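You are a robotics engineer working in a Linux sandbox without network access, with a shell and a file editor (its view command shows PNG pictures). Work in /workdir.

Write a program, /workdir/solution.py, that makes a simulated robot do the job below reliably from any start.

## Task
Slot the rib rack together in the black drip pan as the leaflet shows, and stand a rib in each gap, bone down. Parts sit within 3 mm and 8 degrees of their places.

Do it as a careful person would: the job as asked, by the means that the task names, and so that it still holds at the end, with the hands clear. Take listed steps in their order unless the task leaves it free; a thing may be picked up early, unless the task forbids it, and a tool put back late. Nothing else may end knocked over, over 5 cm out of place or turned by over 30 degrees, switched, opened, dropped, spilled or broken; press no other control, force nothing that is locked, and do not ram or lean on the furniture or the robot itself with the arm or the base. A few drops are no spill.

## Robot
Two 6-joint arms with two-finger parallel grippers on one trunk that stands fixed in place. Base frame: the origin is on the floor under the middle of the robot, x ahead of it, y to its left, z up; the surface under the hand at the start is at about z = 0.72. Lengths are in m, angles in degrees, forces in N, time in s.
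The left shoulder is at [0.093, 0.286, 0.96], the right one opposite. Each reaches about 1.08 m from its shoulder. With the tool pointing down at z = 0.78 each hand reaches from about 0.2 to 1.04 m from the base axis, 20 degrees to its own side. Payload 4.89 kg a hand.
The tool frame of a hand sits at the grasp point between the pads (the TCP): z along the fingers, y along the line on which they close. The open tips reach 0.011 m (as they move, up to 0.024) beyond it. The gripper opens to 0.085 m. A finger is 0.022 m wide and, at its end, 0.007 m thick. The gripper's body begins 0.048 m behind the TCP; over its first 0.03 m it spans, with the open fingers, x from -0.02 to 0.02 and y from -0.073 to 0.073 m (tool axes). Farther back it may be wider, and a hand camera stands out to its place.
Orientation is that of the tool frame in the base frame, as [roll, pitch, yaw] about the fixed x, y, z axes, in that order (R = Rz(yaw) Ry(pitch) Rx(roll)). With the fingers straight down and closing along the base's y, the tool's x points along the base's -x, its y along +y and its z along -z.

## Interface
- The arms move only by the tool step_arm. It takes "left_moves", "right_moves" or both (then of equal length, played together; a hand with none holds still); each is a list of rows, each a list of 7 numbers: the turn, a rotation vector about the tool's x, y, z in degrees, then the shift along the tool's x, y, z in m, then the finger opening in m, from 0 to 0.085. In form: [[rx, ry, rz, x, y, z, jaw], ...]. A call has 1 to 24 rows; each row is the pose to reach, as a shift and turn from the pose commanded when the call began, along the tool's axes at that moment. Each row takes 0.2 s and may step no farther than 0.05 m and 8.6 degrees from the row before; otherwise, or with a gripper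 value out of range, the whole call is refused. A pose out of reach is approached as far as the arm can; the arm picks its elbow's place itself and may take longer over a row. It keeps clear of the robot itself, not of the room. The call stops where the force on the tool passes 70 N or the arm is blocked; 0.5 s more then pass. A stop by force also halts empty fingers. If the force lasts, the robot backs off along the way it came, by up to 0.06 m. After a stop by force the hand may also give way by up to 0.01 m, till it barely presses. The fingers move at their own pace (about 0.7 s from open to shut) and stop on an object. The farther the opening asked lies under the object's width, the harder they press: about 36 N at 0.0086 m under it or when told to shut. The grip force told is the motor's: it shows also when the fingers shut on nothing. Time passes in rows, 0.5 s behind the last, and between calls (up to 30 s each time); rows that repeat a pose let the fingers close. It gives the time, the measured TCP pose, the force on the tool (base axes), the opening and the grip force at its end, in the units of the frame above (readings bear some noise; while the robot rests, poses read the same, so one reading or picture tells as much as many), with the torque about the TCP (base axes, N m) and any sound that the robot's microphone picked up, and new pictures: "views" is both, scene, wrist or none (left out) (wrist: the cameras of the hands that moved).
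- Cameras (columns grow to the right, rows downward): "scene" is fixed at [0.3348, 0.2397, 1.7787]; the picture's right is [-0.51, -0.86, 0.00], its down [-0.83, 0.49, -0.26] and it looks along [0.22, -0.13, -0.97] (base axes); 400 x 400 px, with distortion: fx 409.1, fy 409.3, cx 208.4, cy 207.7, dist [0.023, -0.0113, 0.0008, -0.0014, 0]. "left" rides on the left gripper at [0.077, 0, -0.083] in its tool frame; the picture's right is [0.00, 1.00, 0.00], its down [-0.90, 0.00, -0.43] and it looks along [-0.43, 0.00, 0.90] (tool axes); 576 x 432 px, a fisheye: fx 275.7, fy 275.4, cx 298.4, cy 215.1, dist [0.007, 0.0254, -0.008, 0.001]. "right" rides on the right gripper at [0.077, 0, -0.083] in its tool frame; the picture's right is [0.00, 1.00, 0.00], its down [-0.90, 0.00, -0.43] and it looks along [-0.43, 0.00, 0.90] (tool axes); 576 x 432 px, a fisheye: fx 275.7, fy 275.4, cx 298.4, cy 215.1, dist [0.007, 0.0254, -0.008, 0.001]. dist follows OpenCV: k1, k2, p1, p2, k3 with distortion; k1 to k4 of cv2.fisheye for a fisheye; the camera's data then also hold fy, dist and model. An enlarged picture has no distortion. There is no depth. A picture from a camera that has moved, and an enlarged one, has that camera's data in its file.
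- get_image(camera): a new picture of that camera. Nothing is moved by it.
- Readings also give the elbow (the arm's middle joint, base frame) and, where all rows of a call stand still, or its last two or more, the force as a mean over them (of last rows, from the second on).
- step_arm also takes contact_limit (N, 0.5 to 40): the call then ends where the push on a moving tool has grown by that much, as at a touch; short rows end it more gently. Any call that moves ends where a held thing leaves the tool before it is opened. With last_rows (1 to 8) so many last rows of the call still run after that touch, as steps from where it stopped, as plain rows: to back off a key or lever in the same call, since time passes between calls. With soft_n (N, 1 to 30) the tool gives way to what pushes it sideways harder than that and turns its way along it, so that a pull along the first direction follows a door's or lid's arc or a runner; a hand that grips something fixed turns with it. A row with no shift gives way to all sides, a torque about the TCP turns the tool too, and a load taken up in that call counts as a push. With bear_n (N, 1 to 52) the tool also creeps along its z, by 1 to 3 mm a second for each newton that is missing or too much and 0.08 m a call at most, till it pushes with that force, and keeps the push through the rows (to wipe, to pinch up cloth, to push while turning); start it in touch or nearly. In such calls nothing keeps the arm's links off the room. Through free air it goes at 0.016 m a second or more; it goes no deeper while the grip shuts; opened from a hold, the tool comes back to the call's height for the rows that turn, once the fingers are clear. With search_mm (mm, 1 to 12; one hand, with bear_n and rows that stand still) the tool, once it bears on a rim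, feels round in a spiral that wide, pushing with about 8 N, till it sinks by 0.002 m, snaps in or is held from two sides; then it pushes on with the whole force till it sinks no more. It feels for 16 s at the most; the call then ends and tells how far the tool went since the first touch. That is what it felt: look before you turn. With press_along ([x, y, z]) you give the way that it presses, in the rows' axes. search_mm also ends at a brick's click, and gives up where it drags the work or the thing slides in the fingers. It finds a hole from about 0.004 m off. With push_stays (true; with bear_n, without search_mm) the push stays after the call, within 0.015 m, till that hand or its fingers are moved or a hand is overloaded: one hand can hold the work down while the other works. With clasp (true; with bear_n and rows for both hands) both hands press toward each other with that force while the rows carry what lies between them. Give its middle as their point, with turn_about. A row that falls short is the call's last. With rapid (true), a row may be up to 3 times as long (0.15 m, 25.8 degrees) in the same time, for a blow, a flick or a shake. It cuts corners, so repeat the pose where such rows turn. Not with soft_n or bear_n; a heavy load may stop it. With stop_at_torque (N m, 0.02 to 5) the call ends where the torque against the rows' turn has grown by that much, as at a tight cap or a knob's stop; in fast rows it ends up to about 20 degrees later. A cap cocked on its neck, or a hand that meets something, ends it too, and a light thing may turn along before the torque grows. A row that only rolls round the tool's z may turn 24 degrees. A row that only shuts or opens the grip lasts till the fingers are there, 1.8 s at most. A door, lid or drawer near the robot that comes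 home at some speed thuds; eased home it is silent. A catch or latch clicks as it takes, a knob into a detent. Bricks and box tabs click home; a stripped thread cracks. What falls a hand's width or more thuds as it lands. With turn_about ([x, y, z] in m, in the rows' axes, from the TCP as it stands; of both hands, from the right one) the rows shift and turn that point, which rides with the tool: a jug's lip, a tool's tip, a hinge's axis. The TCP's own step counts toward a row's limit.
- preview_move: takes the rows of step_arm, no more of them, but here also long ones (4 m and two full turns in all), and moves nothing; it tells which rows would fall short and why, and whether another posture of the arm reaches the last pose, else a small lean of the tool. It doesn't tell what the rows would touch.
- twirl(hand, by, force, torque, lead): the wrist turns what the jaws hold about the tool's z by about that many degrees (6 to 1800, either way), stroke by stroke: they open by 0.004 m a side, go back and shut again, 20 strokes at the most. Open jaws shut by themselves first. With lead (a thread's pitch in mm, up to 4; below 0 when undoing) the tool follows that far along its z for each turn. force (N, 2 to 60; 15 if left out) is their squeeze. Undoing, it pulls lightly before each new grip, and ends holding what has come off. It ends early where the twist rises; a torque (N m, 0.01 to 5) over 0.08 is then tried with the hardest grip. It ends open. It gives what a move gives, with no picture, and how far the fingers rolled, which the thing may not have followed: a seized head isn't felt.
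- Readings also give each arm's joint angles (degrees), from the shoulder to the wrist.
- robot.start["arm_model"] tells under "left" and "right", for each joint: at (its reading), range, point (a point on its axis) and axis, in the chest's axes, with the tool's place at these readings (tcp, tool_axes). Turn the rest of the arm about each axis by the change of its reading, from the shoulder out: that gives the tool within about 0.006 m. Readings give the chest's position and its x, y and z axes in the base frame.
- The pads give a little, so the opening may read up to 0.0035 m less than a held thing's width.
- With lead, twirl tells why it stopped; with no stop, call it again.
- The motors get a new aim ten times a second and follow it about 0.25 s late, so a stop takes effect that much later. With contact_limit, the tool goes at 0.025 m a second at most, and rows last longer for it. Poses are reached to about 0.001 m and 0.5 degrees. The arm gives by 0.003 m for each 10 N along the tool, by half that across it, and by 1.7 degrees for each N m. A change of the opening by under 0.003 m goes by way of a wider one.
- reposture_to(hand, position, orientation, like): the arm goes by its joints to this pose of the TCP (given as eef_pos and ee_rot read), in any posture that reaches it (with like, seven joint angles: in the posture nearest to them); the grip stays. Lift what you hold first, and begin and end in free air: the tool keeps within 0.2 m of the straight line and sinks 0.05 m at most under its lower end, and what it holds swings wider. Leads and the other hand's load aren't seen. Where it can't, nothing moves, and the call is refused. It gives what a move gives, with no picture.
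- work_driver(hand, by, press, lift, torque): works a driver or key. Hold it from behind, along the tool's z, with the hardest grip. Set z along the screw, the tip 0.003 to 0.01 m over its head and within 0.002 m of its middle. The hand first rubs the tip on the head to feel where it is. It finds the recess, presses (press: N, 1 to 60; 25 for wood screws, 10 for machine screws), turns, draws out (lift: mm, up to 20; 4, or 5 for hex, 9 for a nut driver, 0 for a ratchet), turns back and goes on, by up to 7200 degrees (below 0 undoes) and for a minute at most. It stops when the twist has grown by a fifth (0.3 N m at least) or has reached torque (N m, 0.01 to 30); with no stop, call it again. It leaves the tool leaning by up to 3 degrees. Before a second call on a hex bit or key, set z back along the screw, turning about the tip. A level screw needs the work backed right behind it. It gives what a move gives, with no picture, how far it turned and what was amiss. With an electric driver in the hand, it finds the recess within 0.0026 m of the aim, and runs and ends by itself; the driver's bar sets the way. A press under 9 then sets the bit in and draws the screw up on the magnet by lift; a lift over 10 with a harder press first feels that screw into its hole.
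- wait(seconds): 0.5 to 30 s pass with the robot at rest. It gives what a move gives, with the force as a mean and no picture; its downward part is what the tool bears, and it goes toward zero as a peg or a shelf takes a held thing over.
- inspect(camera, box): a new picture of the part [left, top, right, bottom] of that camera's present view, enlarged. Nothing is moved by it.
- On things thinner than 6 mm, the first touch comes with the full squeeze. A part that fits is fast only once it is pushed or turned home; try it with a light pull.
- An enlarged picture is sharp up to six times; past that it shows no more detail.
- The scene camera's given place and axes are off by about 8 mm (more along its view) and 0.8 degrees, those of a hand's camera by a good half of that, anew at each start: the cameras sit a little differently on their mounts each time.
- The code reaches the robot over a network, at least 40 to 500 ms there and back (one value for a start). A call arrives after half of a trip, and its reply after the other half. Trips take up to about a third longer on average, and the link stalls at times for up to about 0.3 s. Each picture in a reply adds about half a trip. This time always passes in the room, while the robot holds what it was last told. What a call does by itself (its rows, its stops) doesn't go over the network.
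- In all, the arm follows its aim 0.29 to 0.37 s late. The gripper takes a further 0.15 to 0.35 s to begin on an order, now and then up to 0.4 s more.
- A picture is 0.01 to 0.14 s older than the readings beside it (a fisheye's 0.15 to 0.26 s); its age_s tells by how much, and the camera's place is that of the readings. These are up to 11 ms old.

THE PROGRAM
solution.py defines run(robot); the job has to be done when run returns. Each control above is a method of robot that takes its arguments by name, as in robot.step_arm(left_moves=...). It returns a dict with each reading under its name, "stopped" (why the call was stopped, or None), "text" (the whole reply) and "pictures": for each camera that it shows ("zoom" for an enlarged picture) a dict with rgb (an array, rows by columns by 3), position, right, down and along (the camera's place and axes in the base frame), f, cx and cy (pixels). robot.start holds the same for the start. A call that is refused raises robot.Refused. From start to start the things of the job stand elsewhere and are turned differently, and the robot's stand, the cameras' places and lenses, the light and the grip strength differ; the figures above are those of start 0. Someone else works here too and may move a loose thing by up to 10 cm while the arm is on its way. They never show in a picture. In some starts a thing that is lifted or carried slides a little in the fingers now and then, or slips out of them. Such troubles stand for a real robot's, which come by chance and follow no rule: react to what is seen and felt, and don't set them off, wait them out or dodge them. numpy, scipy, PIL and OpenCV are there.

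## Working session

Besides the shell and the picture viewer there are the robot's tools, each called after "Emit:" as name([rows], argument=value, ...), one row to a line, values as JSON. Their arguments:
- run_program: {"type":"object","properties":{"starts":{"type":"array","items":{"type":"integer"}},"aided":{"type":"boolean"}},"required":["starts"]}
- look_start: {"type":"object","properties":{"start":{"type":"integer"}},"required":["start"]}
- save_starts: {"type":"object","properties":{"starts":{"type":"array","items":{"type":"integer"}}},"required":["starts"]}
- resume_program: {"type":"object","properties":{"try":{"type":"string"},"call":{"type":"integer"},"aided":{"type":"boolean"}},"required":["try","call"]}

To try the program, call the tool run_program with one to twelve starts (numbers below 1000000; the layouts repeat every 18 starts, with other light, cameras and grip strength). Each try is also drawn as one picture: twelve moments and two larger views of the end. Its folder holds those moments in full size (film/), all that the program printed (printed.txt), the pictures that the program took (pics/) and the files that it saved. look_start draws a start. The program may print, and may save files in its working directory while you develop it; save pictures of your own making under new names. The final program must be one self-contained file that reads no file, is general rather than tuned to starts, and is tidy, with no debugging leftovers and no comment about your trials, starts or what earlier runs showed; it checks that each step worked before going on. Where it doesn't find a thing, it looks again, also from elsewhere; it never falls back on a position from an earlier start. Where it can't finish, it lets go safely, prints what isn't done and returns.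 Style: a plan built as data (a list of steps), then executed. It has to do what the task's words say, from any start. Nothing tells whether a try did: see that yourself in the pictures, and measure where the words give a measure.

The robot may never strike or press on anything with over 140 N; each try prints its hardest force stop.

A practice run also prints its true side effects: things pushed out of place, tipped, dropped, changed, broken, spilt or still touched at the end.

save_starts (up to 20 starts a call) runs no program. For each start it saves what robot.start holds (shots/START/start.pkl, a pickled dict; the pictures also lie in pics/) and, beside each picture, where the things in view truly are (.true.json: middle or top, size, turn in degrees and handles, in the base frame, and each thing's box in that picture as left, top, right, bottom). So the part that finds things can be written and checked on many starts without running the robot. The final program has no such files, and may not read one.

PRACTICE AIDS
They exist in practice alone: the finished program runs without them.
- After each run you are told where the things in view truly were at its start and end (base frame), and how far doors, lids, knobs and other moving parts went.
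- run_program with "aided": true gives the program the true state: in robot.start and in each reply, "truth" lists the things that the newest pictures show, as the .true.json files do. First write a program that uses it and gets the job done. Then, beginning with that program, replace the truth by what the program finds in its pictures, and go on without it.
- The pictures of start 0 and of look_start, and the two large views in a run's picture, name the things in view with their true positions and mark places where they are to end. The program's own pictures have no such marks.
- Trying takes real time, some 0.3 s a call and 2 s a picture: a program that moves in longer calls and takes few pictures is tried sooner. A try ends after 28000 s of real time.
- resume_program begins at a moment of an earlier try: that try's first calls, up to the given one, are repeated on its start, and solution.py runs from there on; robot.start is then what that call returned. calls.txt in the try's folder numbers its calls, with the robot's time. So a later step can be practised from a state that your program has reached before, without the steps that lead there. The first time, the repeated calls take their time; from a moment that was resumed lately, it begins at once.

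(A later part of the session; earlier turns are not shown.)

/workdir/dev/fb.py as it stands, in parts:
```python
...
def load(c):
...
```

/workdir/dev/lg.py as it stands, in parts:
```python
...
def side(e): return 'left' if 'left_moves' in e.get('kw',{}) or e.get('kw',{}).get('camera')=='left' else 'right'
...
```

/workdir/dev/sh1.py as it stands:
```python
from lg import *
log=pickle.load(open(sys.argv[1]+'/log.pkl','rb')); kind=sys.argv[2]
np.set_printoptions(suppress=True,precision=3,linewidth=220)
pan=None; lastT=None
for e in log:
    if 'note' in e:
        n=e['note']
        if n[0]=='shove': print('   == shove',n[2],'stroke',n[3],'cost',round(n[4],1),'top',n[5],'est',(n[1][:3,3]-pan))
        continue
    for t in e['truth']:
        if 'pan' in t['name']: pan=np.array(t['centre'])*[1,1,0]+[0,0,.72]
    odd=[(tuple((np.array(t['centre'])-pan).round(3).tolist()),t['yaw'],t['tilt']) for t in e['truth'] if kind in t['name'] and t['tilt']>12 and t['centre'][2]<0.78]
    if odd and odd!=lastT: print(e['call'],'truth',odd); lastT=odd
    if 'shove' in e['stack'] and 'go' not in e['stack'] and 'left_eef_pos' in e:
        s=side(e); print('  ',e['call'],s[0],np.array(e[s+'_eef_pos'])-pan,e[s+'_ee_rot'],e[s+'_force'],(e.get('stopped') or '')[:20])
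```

Emit:
run_program(starts=[264,267,271,272,262,265], aided=true)

```text
start 264: the program ran to its end; ended at 1345 s after 620 calls; force stops 0; side effects: none; picture: runs/044_start264/film.png
truly, at the start (base frame, m): long slotted rail middle [0.812, 0.207, 0.746], turned -2.0 degrees; long slotted rail middle [0.813, 0.242, 0.746], turned -2.0 degrees; divider plate middle [0.738, 0.279, 0.76], turned -2.0 degrees; divider plate middle [0.89, 0.274, 0.76], turned -2.0 degrees; divider plate middle [0.739, 0.314, 0.76], turned -2.0 degrees; divider plate middle [0.891, 0.309, 0.76], turned -2.0 degrees; divider plate middle [0.74, 0.349, 0.76], turned -2.0 degrees; rubbed beef rib middle [0.645, -0.292, 0.75], turned -88.0 degrees; rubbed beef rib middle [0.73, -0.286, 0.75], turned 99.0 degrees; rubbed beef rib middle [0.943, -0.175, 0.746], turned -2.0 degrees; rubbed beef rib middle [0.855, -0.292, 0.75], turned -92.0 degrees; grooved plate stand middle [0.814, 0.277, 0.73], turned -92.0 degrees; white rib tray middle [0.75, -0.292, 0.727], turned -90.0 degrees; black drip pan middle [0.76, -0.007, 0.732], turned -90.0 degrees; glaze cup middle [0.68, -0.446, 0.735], turned -90.0 degrees; slaw cup middle [0.8, -0.446, 0.735], turned -90.0 degrees
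truly, at the end (base frame, m): long slotted rail middle [0.794, -0.008, 0.742], turned 90.0 degrees; long slotted rail middle [0.724, -0.007, 0.742], turned 90.0 degrees; divider plate middle [0.759, -0.118, 0.762], turned 0.0 degrees; divider plate middle [0.759, 0.048, 0.762], turned -1.0 degrees; divider plate middle [0.759, -0.062, 0.762], turned 0.0 degrees; divider plate middle [0.759, 0.103, 0.762], turned 0.0 degrees; divider plate middle [0.759, -0.008, 0.762], turned 0.0 degrees; rubbed beef rib middle [0.645, -0.292, 0.75], turned -88.0 degrees; rubbed beef rib middle [0.73, -0.286, 0.75], turned 99.0 degrees; rubbed beef rib middle [0.943, -0.175, 0.746], turned -2.0 degrees; rubbed beef rib middle [0.855, -0.292, 0.75], turned -92.0 degrees; brown takeaway box left lid wing middle [0.627, -0.643, 0.721], turned to 0.0 degrees (shut 90.0, open 0.0); glaze cup middle [0.68, -0.446, 0.735], turned -90.0 degrees; brown takeaway box left back ear middle [0.617, -0.755, 0.721], turned to 0.0 degrees (shut 90.0, open 0.0)
truly, parts that move: brown takeaway box lid flap turns from 90 (shut) to 0 (open) degrees: 0 at the start, 0 to 0 on the way, 0 at the end; brown takeaway box left lid wing turns from 90 (shut) to 0 (open) degrees: 0 at the start, 0 to 0 on the way, 0 at the end; brown takeaway box left back ear turns from 90 (shut) to 0 (open) degrees: 0 at the start, 0 to 0 on the way, 0 at the end

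start 267: the program ran to its end; ended at 1707 s after 679 calls; force stops 0; side effects: none; picture: runs/044_start267/film.png
truly, at the start (base frame, m): long slotted rail middle [0.704, 0.237, 0.746], turned 0.0 degrees; long slotted rail middle [0.704, 0.272, 0.746], turned 0.0 degrees; divider plate middle [0.628, 0.308, 0.76], turned 0.0 degrees; divider plate middle [0.78, 0.307, 0.76], turned 0.0 degrees; divider plate middle [0.628, 0.343, 0.76], turned 0.0 degrees; divider plate middle [0.78, 0.342, 0.76], turned 0.0 degrees; divider plate middle [0.629, 0.378, 0.76], turned 0.0 degrees; rubbed beef rib middle [0.584, -0.232, 0.75], turned -93.0 degrees; rubbed beef rib middle [0.654, -0.238, 0.75], turned -98.0 degrees; rubbed beef rib middle [0.875, -0.04, 0.746], turned -121.0 degrees; rubbed beef rib middle [0.753, -0.248, 0.75], turned -49.0 degrees; grooved plate stand middle [0.704, 0.307, 0.73], turned -90.0 degrees; white rib tray middle [0.688, -0.241, 0.727], turned -95.0 degrees; black drip pan middle [0.71, 0.043, 0.732], turned -90.0 degrees; glaze cup middle [0.63, -0.396, 0.735], turned -90.0 degrees; slaw cup middle [0.75, -0.396, 0.735], turned -90.0 degrees
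truly, at the end (base frame, m): long slotted rail middle [0.702, 0.212, 0.734], turned 0.0 degrees; long slotted rail middle [0.745, 0.044, 0.742], turned -90.0 degrees; divider plate middle [0.628, 0.308, 0.76], turned 0.0 degrees; divider plate middle [0.78, 0.307, 0.76], turned 0.0 degrees; divider plate middle [0.628, 0.343, 0.76], turned 0.0 degrees; divider plate middle [0.78, 0.342, 0.76], turned 0.0 degrees; divider plate middle [0.629, 0.378, 0.76], turned 0.0 degrees; rubbed beef rib middle [0.584, -0.232, 0.75], turned -93.0 degrees; rubbed beef rib middle [0.654, -0.238, 0.75], turned -98.0 degrees; rubbed beef rib middle [0.875, -0.04, 0.746], turned -121.0 degrees; rubbed beef rib middle [0.753, -0.248, 0.75], turned -49.0 degrees; brown takeaway box left lid wing middle [0.577, -0.593, 0.721], turned to 0.0 degrees (shut 90.0, open 0.0); brown takeaway box left back ear middle [0.567, -0.705, 0.721], turned to 0.0 degrees (shut 90.0, open 0.0); glaze cup middle [0.63, -0.396, 0.735], turned -90.0 degrees; brown takeaway box lid middle [0.69, -0.596, 0.721], turned to 0.0 degrees (shut 90.0, open 0.0); brown takeaway box lid flap middle [0.69, -0.493, 0.721], turned to 0.0 degrees (shut 90.0, open 0.0)
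truly, parts that move: brown takeaway box lid flap turns from 90 (shut) to 0 (open) degrees: 0 at the start, 0 to 0 on the way, 0 at the end; brown takeaway box left lid wing turns from 90 (shut) to 0 (open) degrees: 0 at the start, 0 to 0 on the way, 0 at the end; brown takeaway box left back ear turns from 90 (shut) to 0 (open) degrees: 0 at the start, 0 to 0 on the way, 0 at the end; brown takeaway box lid turns from 90 (shut) to 0 (open) degrees: 0 at the start, 0 to 0 on the way, 0 at the end; brown takeaway box right lid wing turns from 90 (shut) to 0 (open) degrees: 0 at the start, 0 to 0 on the way, 0 at the end
Stopped: a rail is not to be found. Not done: rail 2 in its clips; divider 1 across the rails; divider 2 across the rails; divider 3 across the rails; divider 4 across the rails; divider 5 across the rails; hands clear.

start 271: the program ran to its end; ended at 1668 s after 786 calls; force stops 0; side effects: none; picture: runs/044_start271/film.png
truly, at the start (base frame, m): long slotted rail middle [0.758, 0.204, 0.746], turned 8.0 degrees; long slotted rail middle [0.754, 0.239, 0.746], turned 8.0 degrees; divider plate middle [0.674, 0.264, 0.76], turned 8.0 degrees; divider plate middle [0.825, 0.284, 0.76], turned 8.0 degrees; divider plate middle [0.669, 0.298, 0.76], turned 8.0 degrees; divider plate middle [0.82, 0.318, 0.76], turned 8.0 degrees; divider plate middle [0.665, 0.333, 0.76], turned 8.0 degrees; rubbed beef rib middle [0.594, -0.134, 0.746], turned -112.0 degrees; rubbed beef rib middle [0.684, -0.3, 0.75], turned -93.0 degrees; rubbed beef rib middle [0.754, -0.3, 0.75], turned -89.0 degrees; rubbed beef rib middle [0.951, -0.247, 0.746], turned 82.0 degrees; grooved plate stand middle [0.749, 0.274, 0.73], turned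 -82.0 degrees; black drip pan middle [0.76, -0.007, 0.732], turned -90.0 degrees; white rib tray middle [0.719, -0.3, 0.727], turned -90.0 degrees
truly, at the end (base frame, m): long slotted rail middle [0.725, -0.006, 0.742], turned -90.0 degrees; long slotted rail middle [0.762, 0.176, 0.721], turned 5.0 degrees; divider plate middle [0.761, 0.049, 0.76], turned 0.0 degrees; divider plate middle [0.762, -0.116, 0.76], turned 0.0 degrees; divider plate middle [0.761, -0.007, 0.76], turned 0.0 degrees; divider plate middle [0.761, 0.103, 0.76], turned 0.0 degrees; divider plate middle [0.762, -0.062, 0.76], turned 0.0 degrees; rubbed beef rib middle [0.594, -0.134, 0.746], turned -112.0 degrees; rubbed beef rib middle [0.684, -0.3, 0.75], turned -93.0 degrees; rubbed beef rib middle [0.754, -0.3, 0.75], turned -89.0 degrees; rubbed beef rib middle [0.951, -0.247, 0.746], turned 82.0 degrees; brown takeaway box left lid wing middle [0.627, -0.643, 0.721], turned to 0.0 degrees (shut 90.0, open 0.0); glaze cup middle [0.68, -0.446, 0.735], turned -90.0 degrees; brown takeaway box left back ear middle [0.617, -0.755, 0.721], turned to 0.0 degrees (shut 90.0, open 0.0)
truly, parts that move: brown takeaway box lid flap turns from 90 (shut) to 0 (open) degrees: 0 at the start, 0 to 0 on the way, 0 at the end; brown takeaway box left lid wing turns from 90 (shut) to 0 (open) degrees: 0 at the start, 0 to 0 on the way, 0 at the end; brown takeaway box left back ear turns from 90 (shut) to 0 (open) degrees: 0 at the start, 0 to 0 on the way, 0 at the end

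start 272: the program ran to its end; ended at 1597 s after 807 calls; force stops 0; side effects: none; picture: runs/044_start272/film.png
truly, at the start (base frame, m): long slotted rail middle [0.775, 0.209, 0.746], turned 6.0 degrees; long slotted rail middle [0.772, 0.244, 0.746], turned 6.0 degrees; divider plate middle [0.692, 0.271, 0.76], turned 6.0 degrees; divider plate middle [0.844, 0.287, 0.76], turned 6.0 degrees; divider plate middle [0.689, 0.306, 0.76], turned 6.0 degrees; divider plate middle [0.84, 0.321, 0.76], turned 6.0 degrees; divider plate middle [0.685, 0.341, 0.76], turned 6.0 degrees; rubbed beef rib middle [0.569, -0.327, 0.746], turned -85.0 degrees; rubbed beef rib middle [0.727, -0.294, 0.75], turned -96.0 degrees; rubbed beef rib middle [0.946, -0.226, 0.746], turned -90.0 degrees; rubbed beef rib middle [0.867, -0.302, 0.75], turned -95.0 degrees; grooved plate stand middle [0.768, 0.279, 0.73], turned -84.0 degrees; white rib tray middle [0.762, -0.296, 0.727], turned -93.0 degrees; glaze cup middle [0.68, -0.446, 0.735], turned -90.0 degrees; slaw cup middle [0.8, -0.446, 0.735], turned -90.0 degrees; black drip pan middle [0.76, -0.007, 0.732], turned -90.0 degrees
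truly, at the end (base frame, m): long slotted rail middle [0.795, -0.007, 0.742], turned -90.0 degrees; long slotted rail middle [0.725, -0.007, 0.742], turned -90.0 degrees; divider plate middle [0.76, -0.117, 0.762], turned 0.0 degrees; divider plate middle [0.76, 0.048, 0.762], turned 0.0 degrees; divider plate middle [0.76, -0.062, 0.762], turned 0.0 degrees; divider plate middle [0.759, 0.103, 0.762], turned 0.0 degrees; divider plate middle [0.759, -0.007, 0.762], turned 0.0 degrees; rubbed beef rib middle [0.569, -0.327, 0.746], turned -85.0 degrees; rubbed beef rib middle [0.727, -0.294, 0.75], turned -96.0 degrees; rubbed beef rib middle [0.946, -0.226, 0.746], turned -90.0 degrees; rubbed beef rib middle [0.867, -0.302, 0.75], turned -95.0 degrees; brown takeaway box left lid wing middle [0.627, -0.643, 0.721], turned to 0.0 degrees (shut 90.0, open 0.0); glaze cup middle [0.68, -0.446, 0.735], turned -90.0 degrees; brown takeaway box left back ear middle [0.617, -0.755, 0.721], turned to 0.0 degrees (shut 90.0, open 0.0)
truly, parts that move: brown takeaway box lid flap turns from 90 (shut) to 0 (open) degrees: 0 at the start, 0 to 0 on the way, 0 at the end; brown takeaway box left lid wing turns from 90 (shut) to 0 (open) degrees: 0 at the start, 0 to 0 on the way, 0 at the end; brown takeaway box left back ear turns from 90 (shut) to 0 (open) degrees: 0 at the start, 0 to 0 on the way, 0 at the end

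start 262: the program ran to its end; ended at 1162 s after 486 calls; force stops 0; side effects: none; picture: runs/044_start262/film.png
truly, at the start (base frame, m): long slotted rail middle [0.743, 0.249, 0.746], turned -3.0 degrees; long slotted rail middle [0.745, 0.284, 0.746], turned -3.0 degrees; divider plate middle [0.671, 0.323, 0.76], turned -3.0 degrees; divider plate middle [0.823, 0.315, 0.76], turned -3.0 degrees; divider plate middle [0.673, 0.358, 0.76], turned -3.0 degrees; divider plate middle [0.825, 0.35, 0.76], turned -3.0 degrees; divider plate middle [0.675, 0.393, 0.76], turned -3.0 degrees; rubbed beef rib middle [0.649, -0.249, 0.75], turned -88.0 degrees; rubbed beef rib middle [0.923, -0.029, 0.746], turned -106.0 degrees; rubbed beef rib middle [0.789, -0.25, 0.75], turned -89.0 degrees; rubbed beef rib middle [0.859, -0.25, 0.75], turned -92.0 degrees; white rib tray middle [0.754, -0.249, 0.727], turned -90.0 degrees; grooved plate stand middle [0.747, 0.319, 0.73], turned -93.0 degrees; black drip pan middle [0.76, 0.043, 0.732], turned -90.0 degrees; glaze cup middle [0.68, -0.396, 0.735], turned -90.0 degrees; slaw cup middle [0.8, -0.396, 0.735], turned -90.0 degrees
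truly, at the end (base frame, m): long slotted rail middle [0.724, 0.042, 0.742], turned 90.0 degrees; long slotted rail middle [0.794, 0.042, 0.742], turned -90.0 degrees; divider plate middle [0.759, 0.042, 0.762], turned -180.0 degrees; divider plate middle [0.759, 0.097, 0.762], turned 0.0 degrees; divider plate middle [0.759, -0.068, 0.762], turned 0.0 degrees; divider plate middle [0.759, 0.153, 0.762], turned 0.0 degrees; divider plate middle [0.759, -0.013, 0.762], turned 0.0 degrees; rubbed beef rib middle [0.649, -0.249, 0.75], turned -88.0 degrees; rubbed beef rib middle [0.923, -0.029, 0.746], turned -106.0 degrees; rubbed beef rib middle [0.789, -0.25, 0.75], turned -89.0 degrees; rubbed beef rib middle [0.859, -0.25, 0.75], turned -92.0 degrees; brown takeaway box left lid wing middle [0.627, -0.593, 0.721], turned to 0.0 degrees (shut 90.0, open 0.0); brown takeaway box left back ear middle [0.617, -0.705, 0.721], turned to 0.0 degrees (shut 90.0, open 0.0); glaze cup middle [0.68, -0.396, 0.735], turned -90.0 degrees
truly, parts that move: brown takeaway box lid flap turns from 90 (shut) to 0 (open) degrees: 0 at the start, 0 to 0 on the way, 0 at the end; brown takeaway box left lid wing turns from 90 (shut) to 0 (open) degrees: 0 at the start, 0 to 0 on the way, 0 at the end; brown takeaway box left back ear turns from 90 (shut) to 0 (open) degrees: 0 at the start, 0 to 0 on the way, 0 at the end

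start 265: the program ran to its end; ended at 998 s after 527 calls; force stops 0; side effects: none; picture: runs/044_start265/film.png
truly, at the start (base frame, m): long slotted rail middle [0.766, 0.103, 0.746], turned 8.0 degrees; long slotted rail middle [0.761, 0.137, 0.746], turned 8.0 degrees; divider plate middle [0.681, 0.161, 0.76], turned 8.0 degrees; divider plate middle [0.831, 0.183, 0.76], turned 8.0 degrees; divider plate middle [0.676, 0.196, 0.76], turned 8.0 degrees; divider plate middle [0.826, 0.218, 0.76], turned 8.0 degrees; divider plate middle [0.671, 0.23, 0.76], turned 8.0 degrees; rubbed beef rib middle [0.614, -0.406, 0.75], turned -87.0 degrees; rubbed beef rib middle [0.684, -0.404, 0.75], turned -92.0 degrees; rubbed beef rib middle [0.754, -0.403, 0.75], turned -88.0 degrees; rubbed beef rib middle [0.824, -0.401, 0.75], turned -91.0 degrees; grooved plate stand middle [0.756, 0.172, 0.73], turned -82.0 degrees; black drip pan middle [0.71, -0.107, 0.732], turned -90.0 degrees; white rib tray middle [0.719, -0.404, 0.727], turned -89.0 degrees; glaze cup middle [0.63, -0.546, 0.735], turned -90.0 degrees
truly, at the end (base frame, m): long slotted rail middle [0.676, -0.102, 0.742], turned 90.0 degrees; long slotted rail middle [0.746, -0.102, 0.742], turned 90.0 degrees; divider plate middle [0.711, -0.047, 0.762], turned 0.0 degrees; divider plate middle [0.711, -0.212, 0.762], turned 0.0 degrees; divider plate middle [0.711, -0.157, 0.762], turned 0.0 degrees; divider plate middle [0.711, 0.008, 0.762], turned 0.0 degrees; divider plate middle [0.711, -0.102, 0.762], turned 0.0 degrees; rubbed beef rib middle [0.614, -0.406, 0.75], turned -87.0 degrees; rubbed beef rib middle [0.684, -0.404, 0.75], turned -92.0 degrees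; rubbed beef rib middle [0.754, -0.403, 0.75], turned -88.0 degrees; rubbed beef rib middle [0.824, -0.401, 0.75], turned -91.0 degrees; glaze cup middle [0.63, -0.546, 0.735], turned -90.0 degrees; brown takeaway box left lid wing middle [0.577, -0.743, 0.721], turned to 0.0 degrees (shut 90.0, open 0.0); brown takeaway box lid flap middle [0.69, -0.643, 0.721], turned to 0.0 degrees (shut 90.0, open 0.0)
truly, parts that move: brown takeaway box lid flap turns from 90 (shut) to 0 (open) degrees: 0 at the start, 0 to 0 on the way, 0 at the end; brown takeaway box left lid wing turns from 90 (shut) to 0 (open) degrees: 0 at the start, 0 to 0 on the way, 0 at the end
```

```bash
cd /workdir/dev; cp good_039.txt ../solution.py; python3 brief.py '044_*'; python3 sh1.py ../runs/044_start271 rail | head -40
```

```text
044_start262 raL SLIP-rail-p@48 ff=47/0.45 g(0,1) raL shove@124 ff=48/0.56 g(0,1) UP@161 raL diL SLIP-divider-n@202 ff=90/0.73 g(0,1) diL diL SLIP-divider-p@264 ff=61/0.61 g(0,2) UP@300 diL shove@322 ff=91/0.68 g(0,1) shove@354 ff=87/0.73 g(0,1) hand_over@401 diR shove@421 g(0,0) diL shove@455 g(0,0) diL
044_start264 raL raL SLIP-rail-p@81 ff=91/0.66 g(0,1) shove@110 ff=90/0.68 g(0,1) hand_over@155 raR diR diR diL SLIP-divider-p@239 ff=60/0.65 g(0,1) UP@275 diN@279 diN@283 ff=63/0.69 g(0,1) UP@319 diN@323 diN@327 ff=62/0.69 g(0,1) UP@363 diL shove@384 g(0,0) shove@396 g(0,0) diR SLIP-divider-s@419 ff=70/0.68 g(0,1) shove@450 ff=83/0.67 g(0,1) shove@480 ff=89/0.68 g(0,1) shove@511 ff=90/0.74 g(0,1) hand_over@558 diL shove@576 g(0,0) shove@588 g(0,0) diL
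044_start265 raR SLIP-rail-p@49 ff=0/0.58 g(0,1) raR UP@107 raR diR SLIP-divider-n@148 ff=89/0.78 g(0,1) diR diR SLIP-divider-p@210 ff=41/0.64 g(0,2) UP@246 diR diR SLIP-divider-s@276 ff=90/0.79 g(0,2) diR diN@326 ff=91/0.79 g(0,2) diN@364 diN@378 hand_over@399 diL shove@423 ff=63/0.69 g(0,1) UPNO@458 diN@460 diN@464 ff=54/0.53 g(0,1) UP@500 diR
044_start267 raL SLIP-rail-s@48 ff=2/0.62 g(0,1) raL take:Dropped(@122 ff=0/0.31 ff=37/0.28 ff=0/0.37 ff=84/0.37 ff=79/0.31 ff=49/0.33 ff=1/0.38 ff=63/0.34 g(1,0) ff=82/0.30 ff=32/0.31 ff=45/0.34 ff=99/0.31 ff=81/0.29 ff=26/0.28 ff=78/0.27 ff=94/0.28 g(1,0) ff=1/0.43 ff=2/0.41 ff=84/0.30 ff=78/0.33 ff=100/0.33 ff=75/0.40 ff=1/0.30 ff=3/0.47 g(1,0) ff=115/0.34 ff=63/0.33 ff=1/0.35 ff=92/0.30 ff=101/0.29 ff=95/0.37 ff=10/0.40 ff=64/0.32 g(1,0)
044_start271 raL raL SLIP-rail-p@87 ff=45/0.49 g(0,1) UPNO@130 raN@132 raN@136 ff=48/0.43 ff=49/0.43 ff=68/0.32 ff=30/0.32 ff=90/0.37 ff=0/0.32 ff=2/0.41 g(0,1) raR w3 diR SLIP-divider-n@319 ff=90/0.74 g(0,1) diR h=-1.3@367 diR SLIP-divider-p@383 ff=58/0.43 g(0,2) UP@426 diL h=None@450 ff=3/0.66 g(0,2) diL SLIP-divider-s@490 ff=87/0.74 g(0,2) diL h=None@536 ff=4/0.67 g(0,3) diL h=-1.7@582 diL h=-1.4@605 diN@610 ff=90/0.77 g(0,2) hand_over@657 diL h=-1.4@669 hand_over@691 diL h=-1.7@703 diL h=-1.6@726 diL h=-1.4@748 shove@755 g(0,0) diL h=-1.2@783
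044_start272 raL raL SLIP-rail-s@70 ff=60/0.55 g(0,1) shove@101 ff=77/0.56 g(0,1) shove@131 ff=87/0.57 g(0,1) hand_over@178 raL diR diR diL SLIP-divider-p@263 ff=63/0.48 g(0,1) diN@297 ff=63/0.48 g(0,1) diN@331 ff=62/0.51 g(0,1) diN@365 ff=62/0.51 g(0,1) diN@399 ff=63/0.50 g(0,1) diN@433 ff=63/0.50 g(0,1) diN@467 ff=67/0.42 ff=61/0.64 g(0,1) UP@527 diN@531 diN@535 ff=56/0.54 g(0,1) UP@571 diL shove@593 g(0,0) diR SLIP-divider-s@616 ff=66/0.60 g(0,1) shove@647 ff=65/0.55 g(0,1) shove@678 ff=70/0.67 g(0,1) shove@710 ff=91/0.67 g(0,1) hand_over@757 diL shove@776 g(0,0) diL
85 truth [((0.004, 0.179, 0.03), 7.0, 24)]
86 truth [((0.004, 0.177, 0.017), 7.0, 22)]
87 truth [((0.004, 0.175, 0.014), 5.0, 44)]
126 truth [((0.004, 0.176, 0.014), 5.0, 44)]
127 truth [((0.004, 0.18, 0.014), 7.0, 45)]
128 truth [((0.004, 0.182, 0.015), 8.0, 38)]
129 truth [((0.003, 0.184, 0.016), 8.0, 32)]
130 truth [((0.004, 0.181, 0.014), 8.0, 46)]
289 truth [((0.004, 0.181, 0.014), 8.0, 45)]
319 truth [((0.004, 0.181, 0.014), 8.0, 46)]
376 truth [((0.003, 0.182, 0.013), 7.0, 50)]
383 truth [((0.003, 0.182, 0.012), 7.0, 53)]
425 truth [((0.003, 0.182, 0.012), 7.0, 54)]
427 truth [((0.003, 0.182, 0.011), 6.0, 57)]
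428 truth [((0.003, 0.182, 0.009), 6.0, 65)]
437 truth [((0.003, 0.182, 0.009), 6.0, 66)]
489 truth [((0.003, 0.182, 0.008), 6.0, 67)]
523 truth [((0.002, 0.183, 0.001), 5.0, 90)]
   750 l [0.136 0.334 0.108] [-179.7, -27.9, 95.9] [-0.4, 0.0, -0.6] 
   751 l [0.136 0.332 0.064] [-179.7, -27.8, 95.8] [-0.9, 0.4, 0.3] 
   752 l [0.019 0.32  0.063] [-179.7, -27.8, 95.8] [1.5, -0.2, -1.8] 
   753 l [-0.052  0.313  0.064] [-179.7, -27.8, 95.8] [-0.4, -0.3, -0.5] 
   754 l [-0.046  0.314  0.064] [-179.7, -27.8, 95.8] [-0.4, 0.4, 0.7] 
   755 l [-0.046  0.315  0.153] [179.9, -28.2, 95.9] [0.5, -0.1, -0.5] 
   == shove left stroke [-0.189 -0.02  -0.   ] cost 3.7 top False est [0.056 0.337 0.04 ]
```

```bash
cd /workdir/dev; cat > n1.py <<'E'
from lg import *
log=pickle.load(open(glob.glob('/workdir/runs/'+sys.argv[1])[0]+'/log.pkl','rb')); lo,hi=int(sys.argv[2]),int(sys.argv[3]); kind=sys.argv[4]
np.set_printoptions(suppress=True,precision=4,linewidth=220)
pan=None; seen=set()
def tl(p): return round(float(np.degrees(np.arccos(np.clip(p[2,2],-1,1)))))
for e in log:
    if 'note' not in e:
        for t in e['truth']:
            if 'pan' in t['name']: pan=np.array(t['centre'])*[1,1,0]+[0,0,.72]
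        now={(tuple(np.round(np.array(t['centre'])-pan,3).tolist()),t['yaw'],t['tilt']) for t in e['truth'] if kind in t['name']} if pan is not None else set()
        new=now-seen; seen|=now
    if not lo<=e['call']<=hi: continue
    if 'note' in e:
        n=e['note']
        if n[0] in('check_pan','locate_pan'): continue
        print('     ',*[(f'{(x[:3,3]-pan).round(4)}t{tl(x)}' if isinstance(x,np.ndarray) and x.shape==(4,4) and x[0,3]>0.3 else '' if isinstance(x,np.ndarray) and x.shape==(4,4) else round(float(x),4) if isinstance(x,float) else x) for x in n]); continue
    st=[x for x in e['stack'] if x not in('play','move','g','call','_slipping','run')][:2]
    if 'left_eef_pos' not in e or st[0]=='go':
        if new: print(e['call'],'truth',*new)
        continue
    s=side(e); print(e['call'],s[0],'/'.join(st),np.array(e[s+'_eef_pos'])-pan,'F',e[s+'_force'],'w',e[s+'_width'],'STOP' if e['stopped'] else '',*new)
E
python3 n1.py 044_start271 105 137 rail; echo; python3 n1.py 044_start271 268 296 rail
```

```text
      find_fallen [0.0046 0.1752 0.0135]t45 45/0.49
      gather rail 0 1
      confirm rail 0.0019 [0.0031 0.1762 0.0143]t44
122 l get_hold/take [0.0737 0.1785 0.0835] F [-0.4, -0.2, -0.3] w 0.0261 
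      confirm rail 0.0002 [0.0033 0.1763 0.0144]t44
124 l close_on/get_hold [0.074  0.1785 0.0772] F [-0.2, -0.5, 0.1] w 0.0261 
125 l close_on/get_hold [0.0733 0.1773 0.0438] F [0.7, 0.4, 0.8] w 0.0261 
126 l stand_up/close_on [0.0733 0.1802 0.0471] F [-0.6, -0.5, -0.4] w 0.0218  ((0.004, 0.176, 0.014), 5.0, 44)
127 l stand_up/close_on [0.0728 0.1851 0.0493] F [-0.2, -0.2, 0.9] w 0.0187  ((0.004, 0.18, 0.014), 7.0, 45)
128 l stand_up/close_on [0.0719 0.1882 0.0525] F [1.7, -3.3, 4.0] w 0.0146  ((0.004, 0.182, 0.015), 8.0, 38)
129 l stand_up/close_on [0.0718 0.1892 0.0545] F [0.5, -3.1, 2.3] w 0.0099 STOP ((0.003, 0.184, 0.016), 8.0, 32)
130 l set_jaw/stand_up [0.0719 0.19   0.0534] F [-0.1, 0.2, -1.3] w 0.0257  ((0.004, 0.181, 0.014), 8.0, 46)
      stand_up False [-0.1  0.2 -1.3]
      close_on rail left False 0.0257 [-0.1  0.2 -1.3] 
131 l get_hold/take [0.0727 0.1768 0.0848] F [0.0, -0.9, 1.0] w 0.0257 
132 l get_hold/take [0.0743 0.1779 0.1399] F [-0.7, -0.3, -1.3] w 0.0257 
      take rail left None [0.0033 0.1763 0.0144]t44 8.482 
      confirm rail None [0.0033 0.1763 0.0144]t44
      take rail left None [0.0033 0.1763 0.0144]t44 7.4191 

      gather rail 0 1
      confirm rail 0.0032 [0.0341 0.0019 0.0254]t2
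274 r get_hold/take [0.0339 0.0009 0.0903] F [0.3, 0.0, -0.3] w 0.0182 
      confirm rail 0.0002 [0.0341 0.0021 0.0254]t2
276 r close_on/get_hold [0.0338 0.0011 0.0834] F [-0.2, -0.1, 0.2] w 0.0182 
277 r close_on/get_hold [0.0337 0.001  0.0491] F [0.2, -0.6, -0.4] w 0.0182 
278 r set_jaw/close_on [0.0342 0.001  0.0493] F [1.9, 0.2, 0.9] w 0.0029  ((0.034, 0.001, 0.022), -90.0, 1)
      close_on rail right True 0.0029 [1.9 0.2 0.9] 
279 r lift/take [0.0342 0.0003 0.0681] F [-0.5, -0.3, -2.5] w 0.0029  ((0.034, 0.0, 0.041), -90.0, 0)
280 truth ((0.035, 0.001, 0.134), -90.0, 0)
      take rail right right [0.0341 0.0021 0.0254]t2 0.4471 
281 truth ((-0.034, -0.002, 0.13), -90.0, 2)
284 truth ((-0.037, -0.003, 0.054), -90.0, 1)
285 r lower/insert [-0.0363 -0.0028  0.0679] F [-0.7, -0.4, -2.3] w 0.0029  ((-0.036, -0.004, 0.04), -90.0, 1)
286 r lower/insert [-0.0356  0.0006  0.0579] F [0.0, 0.9, -1.6] w 0.0029 STOP ((-0.036, -0.001, 0.031), -90.0, 4)
      lower rail 2 in its clips [-0.0356 -0.0011  0.046 ]t180 [0.     0.0017 0.0119]
287 r press/bear_down [-0.0352  0.0011  0.0574] F [-0.9, 2.6, 6.8] w 0.0029  ((-0.035, 0.0, 0.03), -90.0, 4)
288 r press/bear_down [-0.0356  0.0007  0.0492] F [-0.2, -0.4, 0.9] w 0.0029 STOP ((-0.035, 0.0, 0.022), -90.0, 0)
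289 r press/bear_down [-0.0356  0.0015  0.0493] F [-1.1, 0.2, 1.8] w 0.0029 STOP ((0.004, 0.181, 0.014), 8.0, 45)
      work_in 4 0.0033
290 r set_jaw/let_go [-0.0356  0.0012  0.0493] F [-0.4, -0.2, -0.2] w 0.012 
291 r let_go/insert [-0.0355  0.0014  0.0862] F [-0.6, 0.2, 0.0] w 0.012 
292 r insert/_dropping [-0.0359  0.001   0.1357] F [-0.7, 0.7, 0.3] w 0.012 
```

```bash
cd /workdir/dev; python3 n1.py 044_start264 255 285 divider | cut -c1-200; echo; python3 n1.py 044_start264 310 322 divider | cut -c1-200;  echo; python3 n1.py 044_start272 262 333 divider | cut -c1-200; python3 n1.py 044_start272 515 536 divider | cut -c1-200
```

```text
      find_fallen [-0.016   0.1695  0.0175]t60 60/0.65
      gather divider 0 1
      confirm divider 0.0004 [-0.0156  0.1694  0.0175]t60
268 l get_hold/take [-0.0169  0.1503  0.0883] F [0.3, 0.4, 0.6] w 0.0262 
      confirm divider 0.0002 [-0.0156  0.1696  0.0175]t60
270 l close_on/get_hold [-0.0168  0.1502  0.0822] F [0.5, 0.4, -0.1] w 0.0262 
271 l close_on/get_hold [-0.0157  0.151   0.0499] F [-0.2, -0.1, 0.4] w 0.0262 
272 l stand_up/close_on [-0.0163  0.1576  0.0602] F [-0.5, -3.9, 1.7] w 0.0228  ((-0.017, 0.172, 0.021), -2.0, 53)
273 l stand_up/close_on [-0.0172  0.171   0.0643] F [0.8, -0.3, 0.1] w 0.0184  ((-0.017, 0.174, 0.016), -2.0, 63) ((0.133, 0.319, 0.04), -3.0, 0) ((0.132, 0.284, 0.04), -3.0, 0)
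274 l stand_up/close_on [-0.0156  0.1843  0.0668] F [-0.5, 0.2, -0.9] w 0.0142 
275 l stand_up/close_on [-0.015   0.1973  0.0644] F [-0.1, -0.3, -0.2] w 0.0105 
      stand_up True [-0.1 -0.3 -0.2]
276 l set_jaw/close_on [-0.0149  0.1974  0.0645] F [-0.1, -0.1, 1.1] w 0.0002 
277 l set_jaw/close_on [-0.0149  0.1974  0.0645] F [-0.4, -0.5, -0.6] w 0.0259 
      close_on divider left False 0.0259 [-0.4 -0.5 -0.6] 
278 l get_hold/take [-0.0054  0.1974  0.1228] F [0.4, 0.7, 0.5] w 0.0259 
279 l get_hold/take [-0.0077  0.1969  0.1464] F [1.1, 0.2, 0.2] w 0.0259 
      take divider left None [-0.0149  0.1973  0.0334]t1 0.875 
      confirm divider None [-0.0149  0.1973  0.0334]t1
      take divider left None [-0.0149  0.1973  0.0334]t1 0.006 

      confirm divider 0.0003 [-0.0162  0.1743  0.0164]t63
312 l get_hold/take [0.0027 0.1551 0.09  ] F [0.0, 0.9, 0.1] w 0.026 
      confirm divider 0.0001 [-0.0162  0.1743  0.0164]t63
314 l close_on/get_hold [0.003  0.1538 0.0826] F [0.2, -0.1, 0.7] w 0.026 
315 l close_on/get_hold [0.0042 0.151  0.0463] F [-0.2, -0.7, 1.3] w 0.026 
316 l stand_up/close_on [0.0051 0.1595 0.0568] F [-0.1, 0.2, -0.5] w 0.0221  ((-0.017, 0.176, 0.016), -3.0, 62)
317 l stand_up/close_on [0.0059 0.1722 0.0634] F [0.6, -0.4, -0.2] w 0.018 
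318 l stand_up/close_on [0.0067 0.1867 0.0663] F [-1.0, 0.2, 0.2] w 0.0138 
319 l stand_up/close_on [0.0074 0.2013 0.0648] F [-0.1, -0.5, -0.2] w 0.01 
      stand_up True [-0.1 -0.5 -0.2]
320 l set_jaw/close_on [0.0073 0.2013 0.0647] F [-1.2, 0.2, -0.2] w 0.0 
321 l set_jaw/close_on [0.0073 0.2013 0.0648] F [-0.5, -0.1, 0.0] w 0.0261 
      close_on divider left False 0.0261 [-0.5 -0.1  0. ] 
322 l get_hold/take [0.0135 0.2003 0.1222] F [-0.3, 0.7, -0.1] w 0.0261 

262 l set_jaw/_dropping [-0.0568  0.1605  0.073 ] F [0.9, 0.0, -0.1] w 0.0159  ((-0.057, 0.171, 0.03), 5.0, 21)
263 l _dropping/fit_plate [-0.057   0.1597  0.1737] F [0.3, -0.4, -0.2] w 0.0159  ((-0.056, 0.166, 0.019), 2.0, 56)
      SLIP divider-p [-0.0566  0.1604  0.1725]t142
      locate_plates [0.0062 0.2885 0.0105]t0 dd
      find_fallen [-0.0575  0.1672  0.0222]t63 63/0.48
      gather divider 0 1
      confirm divider None [-0.0565  0.1672  0.0214]t63
      take divider left None [-0.0565  0.1672  0.0214]t63 0.0045 
      locate_plates [0.0062 0.2887 0.0105]t0 dd
      find_fallen [-0.057   0.1671  0.0217]t63 63/0.48
      gather divider 0 1
      confirm divider None [-0.0569  0.1675  0.0214]t63
      take divider left None [-0.0569  0.1675  0.0214]t63 0.0037 
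      find_fallen [-0.057  0.167  0.021]t61 61/0.64
      gather divider 0 1
      confirm divider 0.0006 [-0.0566  0.1666  0.021 ]t61
520 l get_hold/take [-0.0564  0.1462  0.0927] F [0.4, 0.5, -0.1] w 0.0261 
      confirm divider 0.0004 [-0.0564  0.167   0.021 ]t61
522 l close_on/get_hold [-0.0563  0.1464  0.0869] F [-0.5, -0.3, 0.5] w 0.0261 
523 l close_on/get_hold [-0.0562  0.1463  0.0527] F [0.1, 0.1, -0.1] w 0.0261 
524 l stand_up/close_on [-0.0555  0.1564  0.0625] F [0.5, 0.0, -0.8] w 0.0219  ((-0.056, 0.169, 0.019), 5.0, 57)
525 l stand_up/close_on [-0.0571  0.165   0.0679] F [-0.2, -0.2, 0.1] w 0.018 
526 l stand_up/close_on [-0.057   0.18    0.0687] F [0.5, 0.0, -0.1] w 0.0141 
527 l stand_up/close_on [-0.0566  0.1961  0.0662] F [0.0, 0.4, 0.0] w 0.01 
      stand_up True [0.  0.4 0. ]
528 l set_jaw/close_on [-0.0566  0.1961  0.0663] F [0.6, -0.5, 0.4] w 0.0 
529 l set_jaw/close_on [-0.0566  0.1961  0.0662] F [-0.6, 0.7, 0.2] w 0.026 
      close_on divider left False 0.026 [-0.6  0.7  0.2] 
530 l get_hold/take [-0.0639  0.1939  0.1258] F [0.5, -0.1, -0.3] w 0.026 
531 l get_hold/take [-0.0631  0.1925  0.1444] F [-0.7, 0.3, 0.7] w 0.026 
      take divider left None [-0.0569  0.1948  0.0373]t0 0.0037 
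      confirm divider None [-0.0569  0.1948  0.0373]t0
      take divider left None [-0.0569  0.1948  0.0373]t0 0.003 
```

```bash
cd /workdir/dev; python3 n1.py 044_start265 440 502 divider | cut -c1-200; echo; python3 n1.py 044_start262 150 165 rail | cut -c1-200;  python3 n1.py 044_start262 290 302 divider | cut -c1-200; echo; python3 n1.py 044_start267 44 124 rail | cut -c1-200 | grep -v "lower\|work\|press\|feel\|let_go"
```

```text
      find_fallen [0.0188 0.1834 0.0198]t63 63/0.69
      gather divider 0 1
      confirm divider 0.0002 [0.0189 0.1832 0.0198]t63
452 r get_hold/take [0.0182 0.2037 0.0909] F [0.1, 0.3, 1.4] w 0.0262 
      confirm divider 0.0001 [0.0189 0.1834 0.0198]t63
454 r close_on/get_hold [0.0182 0.2037 0.085 ] F [0.2, 0.0, -0.8] w 0.0262 
455 r close_on/get_hold [0.0196 0.2042 0.0518] F [-0.2, -0.8, 0.3] w 0.0262 
456 r stand_up/close_on [0.0211 0.1964 0.0616] F [-1.0, 1.7, 1.3] w 0.0221  ((0.019, 0.181, 0.021), 0.0, 53)
457 r stand_up/close_on [0.0208 0.1938 0.0669] F [0.2, 2.0, 1.0] w 0.0184 STOP ((0.019, 0.179, 0.023), 0.0, 47)
458 r set_jaw/stand_up [0.021  0.1939 0.0656] F [0.9, 0.1, 0.5] w 0.0265 
      stand_up False [0.9 0.1 0.5]
      close_on divider right False 0.0265 [0.9 0.1 0.5] 
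459 r get_hold/take [0.019  0.2048 0.0925] F [-0.3, -0.3, 0.7] w 0.0265 
460 r get_hold/take [0.0182 0.2063 0.1474] F [-0.2, 0.2, -0.3] w 0.0265 
      take divider right None [0.0189 0.1834 0.0198]t63 0.0009 
      confirm divider None [0.0189 0.1834 0.0198]t63
      take divider right None [0.0189 0.1834 0.0198]t63 0.0005 
      locate_plates [0.0454 0.2823 0.0105]t0 
      find_fallen [0.0187 0.1803 0.0214]t54 54/0.53
      gather divider 0 1
      confirm divider 0.0001 [0.0187 0.1804 0.0214]t54
493 r get_hold/take [0.0181 0.1994 0.0984] F [-0.3, -0.1, -0.3] w 0.0266 
      confirm divider 0.0003 [0.0189 0.1805 0.0214]t54
495 r close_on/get_hold [0.0181 0.1992 0.0925] F [0.0, 0.1, -0.1] w 0.0266 
496 r close_on/get_hold [0.0194 0.1981 0.0573] F [0.1, -0.4, -0.6] w 0.0266 
497 r stand_up/close_on [0.0195 0.19   0.0636] F [-0.6, 2.2, 0.4] w 0.0223  ((0.019, 0.178, 0.024), 0.0, 44)
498 r stand_up/close_on [0.0195 0.1795 0.0671] F [0.4, 1.1, -0.6] w 0.0183  ((0.019, 0.172, 0.029), 0.0, 30)
499 r stand_up/close_on [0.0195 0.1667 0.0674] F [0.9, -0.1, 0.5] w 0.0134  ((0.019, 0.164, 0.031), 0.0, 14)
500 r stand_up/close_on [0.0195 0.1543 0.0648] F [-0.2, 0.2, 0.2] w 0.0103  ((0.019, 0.156, 0.032), 0.0, 0)
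      stand_up True [-0.2  0.2  0.2]
501 r set_jaw/close_on [0.0194 0.1558 0.0649] F [0.7, 5.3, 1.2] w 0.0032  ((0.019, 0.156, 0.032), 0.0, 1)
      close_on divider right True 0.0032 [0.7 5.3 1.2] 
502 r lift/take [0.0199 0.1558 0.0833] F [-0.4, 2.9, -3.2] w 0.0032  ((0.019, 0.156, 0.05), 0.0, 0)

      confirm rail 0.0002 [0.0807 0.1679 0.0131]t48
154 l get_hold/take [0.1518 0.1634 0.0804] F [-0.5, -0.8, -0.3] w 0.0259 
      confirm rail 0.0001 [0.0806 0.1678 0.0131]t48
156 l close_on/get_hold [0.1509 0.1626 0.075 ] F [-0.3, -0.4, -0.4] w 0.0259 
157 l close_on/get_hold [0.1507 0.1626 0.0416] F [-0.8, 0.6, -1.0] w 0.0259 
158 l stand_up/close_on [0.1508 0.1654 0.0446] F [0.0, -1.6, -1.1] w 0.0222  ((0.08, 0.168, 0.014), 0.0, 45)
159 l stand_up/close_on [0.1509 0.1701 0.0457] F [0.7, -0.9, 0.0] w 0.0182  ((0.08, 0.172, 0.016), 0.0, 31)
160 l stand_up/close_on [0.1497 0.176  0.0443] F [-0.7, -0.3, 0.4] w 0.0142  ((0.08, 0.175, 0.018), 0.0, 17)
161 l stand_up/close_on [0.1511 0.1807 0.0428] F [-0.3, -0.3, -0.7] w 0.0098  ((0.08, 0.179, 0.018), 0.0, 6)
      stand_up True [-0.3 -0.3 -0.7]
162 l set_jaw/close_on [0.1512 0.1807 0.0428] F [1.1, 0.0, 0.1] w 0.0031  ((0.08, 0.181, 0.018), 0.0, 0)
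      close_on rail left True 0.0031 [1.1 0.  0.1] 
163 l lift/take [0.151  0.1808 0.0629] F [0.0, -1.1, -2.5] w 0.0031  ((0.08, 0.181, 0.038), 0.0, 0)
164 truth ((0.079, 0.18, 0.131), 0.0, 0)
      take rail left left [0.0806 0.1813 0.0192]t0 4.8918 
165 truth ((-0.037, 0.0, 0.134), 90.0, 0)
      confirm divider 0.0007 [-0.0925  0.1718  0.0179]t61
293 l get_hold/take [-0.0973  0.1538  0.0916] F [-0.2, 0.4, 0.6] w 0.026 
      confirm divider 0.0002 [-0.0923  0.1719  0.0179]t61
295 l close_on/get_hold [-0.0966  0.1534  0.0866] F [0.0, -0.7, 0.6] w 0.026 
296 l close_on/get_hold [-0.097   0.1513  0.0517] F [0.2, -0.2, -0.8] w 0.026 
297 l stand_up/close_on [-0.0967  0.1592  0.0618] F [-0.5, -3.7, 2.2] w 0.0229  ((-0.093, 0.174, 0.02), -4.0, 53)
298 l stand_up/close_on [-0.0955  0.1712  0.0664] F [-0.4, -0.2, 0.9] w 0.0181  ((-0.093, 0.182, 0.027), -4.0, 35)
299 l stand_up/close_on [-0.0946  0.185   0.0684] F [0.9, 0.0, 0.2] w 0.0141  ((-0.092, 0.189, 0.031), -4.0, 19)
300 l stand_up/close_on [-0.0939  0.2002  0.066 ] F [0.6, 0.5, -0.1] w 0.0101  ((-0.092, 0.198, 0.032), -4.0, 3)
      stand_up True [ 0.6  0.5 -0.1]
301 l set_jaw/close_on [-0.0938  0.1998  0.0658] F [-0.5, -2.3, -0.3] w 0.0034  ((-0.091, 0.2, 0.032), -4.0, 0) ((0.064, 0.277, 0.04), -4.0, 0)
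      close_on divider left True 0.0034 [-0.5 -2.3 -0.3] 
302 l lift/take [-0.0937  0.2006  0.0847] F [-0.9, -3.1, -2.5] w 0.0034  ((0.064, 0.277, 0.04), -5.0, 0) ((0.066, 0.312, 0.04), -4.0, 0) ((-0.081, 0.289, 0.022), -4.0, 90) ((-0.091, 0.2, 0.051), -4.0,

44 truth ((-0.006, 0.168, 0.132), -1.0, 15)
45 l _dropping/fit_plate [-0.0073  0.1741  0.085 ] F [0.0, -0.3, -2.1] w 0.0029  ((-0.006, 0.168, 0.063), -1.0, 15)
46 l _dropping/fit_plate [-0.0072  0.175   0.054 ] F [-0.2, 0.1, -1.9] w 0.0029  ((-0.006, 0.169, 0.031), -1.0, 15)
47 l set_jaw/_dropping [-0.0072  0.175   0.0541] F [-0.6, -0.2, 0.2] w 0.0157  ((-0.006, 0.171, 0.018), -1.0, 0)
48 l _dropping/fit_plate [-0.0082  0.1738  0.1546] F [-0.1, 0.2, 0.2] w 0.0157 
      SLIP rail-s [-0.0075  0.1748  0.1543]t164
      locate_plates [-0.0061  0.2647  0.0105]t0 rddddd
      find_fallen [-0.0073  0.1699  0.0169]t2 2/0.62
      gather rail 0 1
      confirm rail 0.0016 [-0.0069  0.2286  0.026 ]t0
77 l get_hold/take [-0.0077  0.2278  0.0928] F [-0.3, -0.3, -1.1] w 0.0184 
      confirm rail 0.0001 [-0.0067  0.2286  0.026 ]t0
79 l close_on/get_hold [-0.0073  0.229   0.0874] F [0.1, 0.3, 0.0] w 0.0184 
80 l close_on/get_hold [-0.007   0.2277  0.0545] F [0.7, 0.4, 0.6] w 0.0184 
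81 l set_jaw/close_on [-0.007   0.2281  0.0545] F [0.2, 1.8, -0.4] w 0.0026  ((-0.006, 0.228, 0.026), 0.0, 1)
      close_on rail left True 0.0026 [ 0.2  1.8 -0.4] 
82 l lift/take [-0.007   0.2282  0.0742] F [0.6, 0.1, -1.9] w 0.0026  ((-0.006, 0.228, 0.046), 0.0, 0)
83 truth ((-0.006, 0.229, 0.132), -1.0, 0)
      take rail left left [-0.0067  0.2286  0.026 ]t0 0.8927 
84 truth ((0.035, -0.001, 0.133), -90.0, 0)
86 truth ((-0.004, 0.0, 0.223), 0.0, 0)
88 truth ((-0.101, -0.043, 0.227), -7.0, 31)
90 truth ((-0.033, 0.077, 0.224), 3.0, 23)
93 truth ((0.035, -0.001, 0.059), -90.0, 0)
100 l insert/_dropping [0.0356 0.0011 0.1364] F [-0.4, 0.3, -0.2] w 0.0119 
      confirm rail 0.0006 [-0.0069  0.1704  0.0169]t2
116 l get_hold/take [-0.0092  0.1705  0.0852] F [-0.7, -0.1, -0.9] w 0.0121 
      confirm rail 0.0001 [-0.0068  0.1705  0.0169]t2
118 l close_on/get_hold [-0.0092  0.1693  0.0792] F [-1.7, -1.0, 0.6] w 0.0121 
119 l close_on/get_hold [-0.0068  0.1698  0.0461] F [0.9, -0.5, -0.4] w 0.0121 
120 l set_jaw/close_on [-0.0068  0.17    0.0462] F [0.1, 1.2, -0.4] w 0.0025  ((-0.006, 0.17, 0.018), -1.0, 0)
      close_on rail left True 0.0025 [ 0.1  1.2 -0.4] 
121 l lift/take [-0.0075  0.1701  0.0662] F [0.4, 0.1, -1.6] w 0.0025  ((-0.007, 0.17, 0.038), -1.0, 0)
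122 truth ((-0.008, 0.169, 0.014), 0.0, 42)
      take raised Dropped()
```

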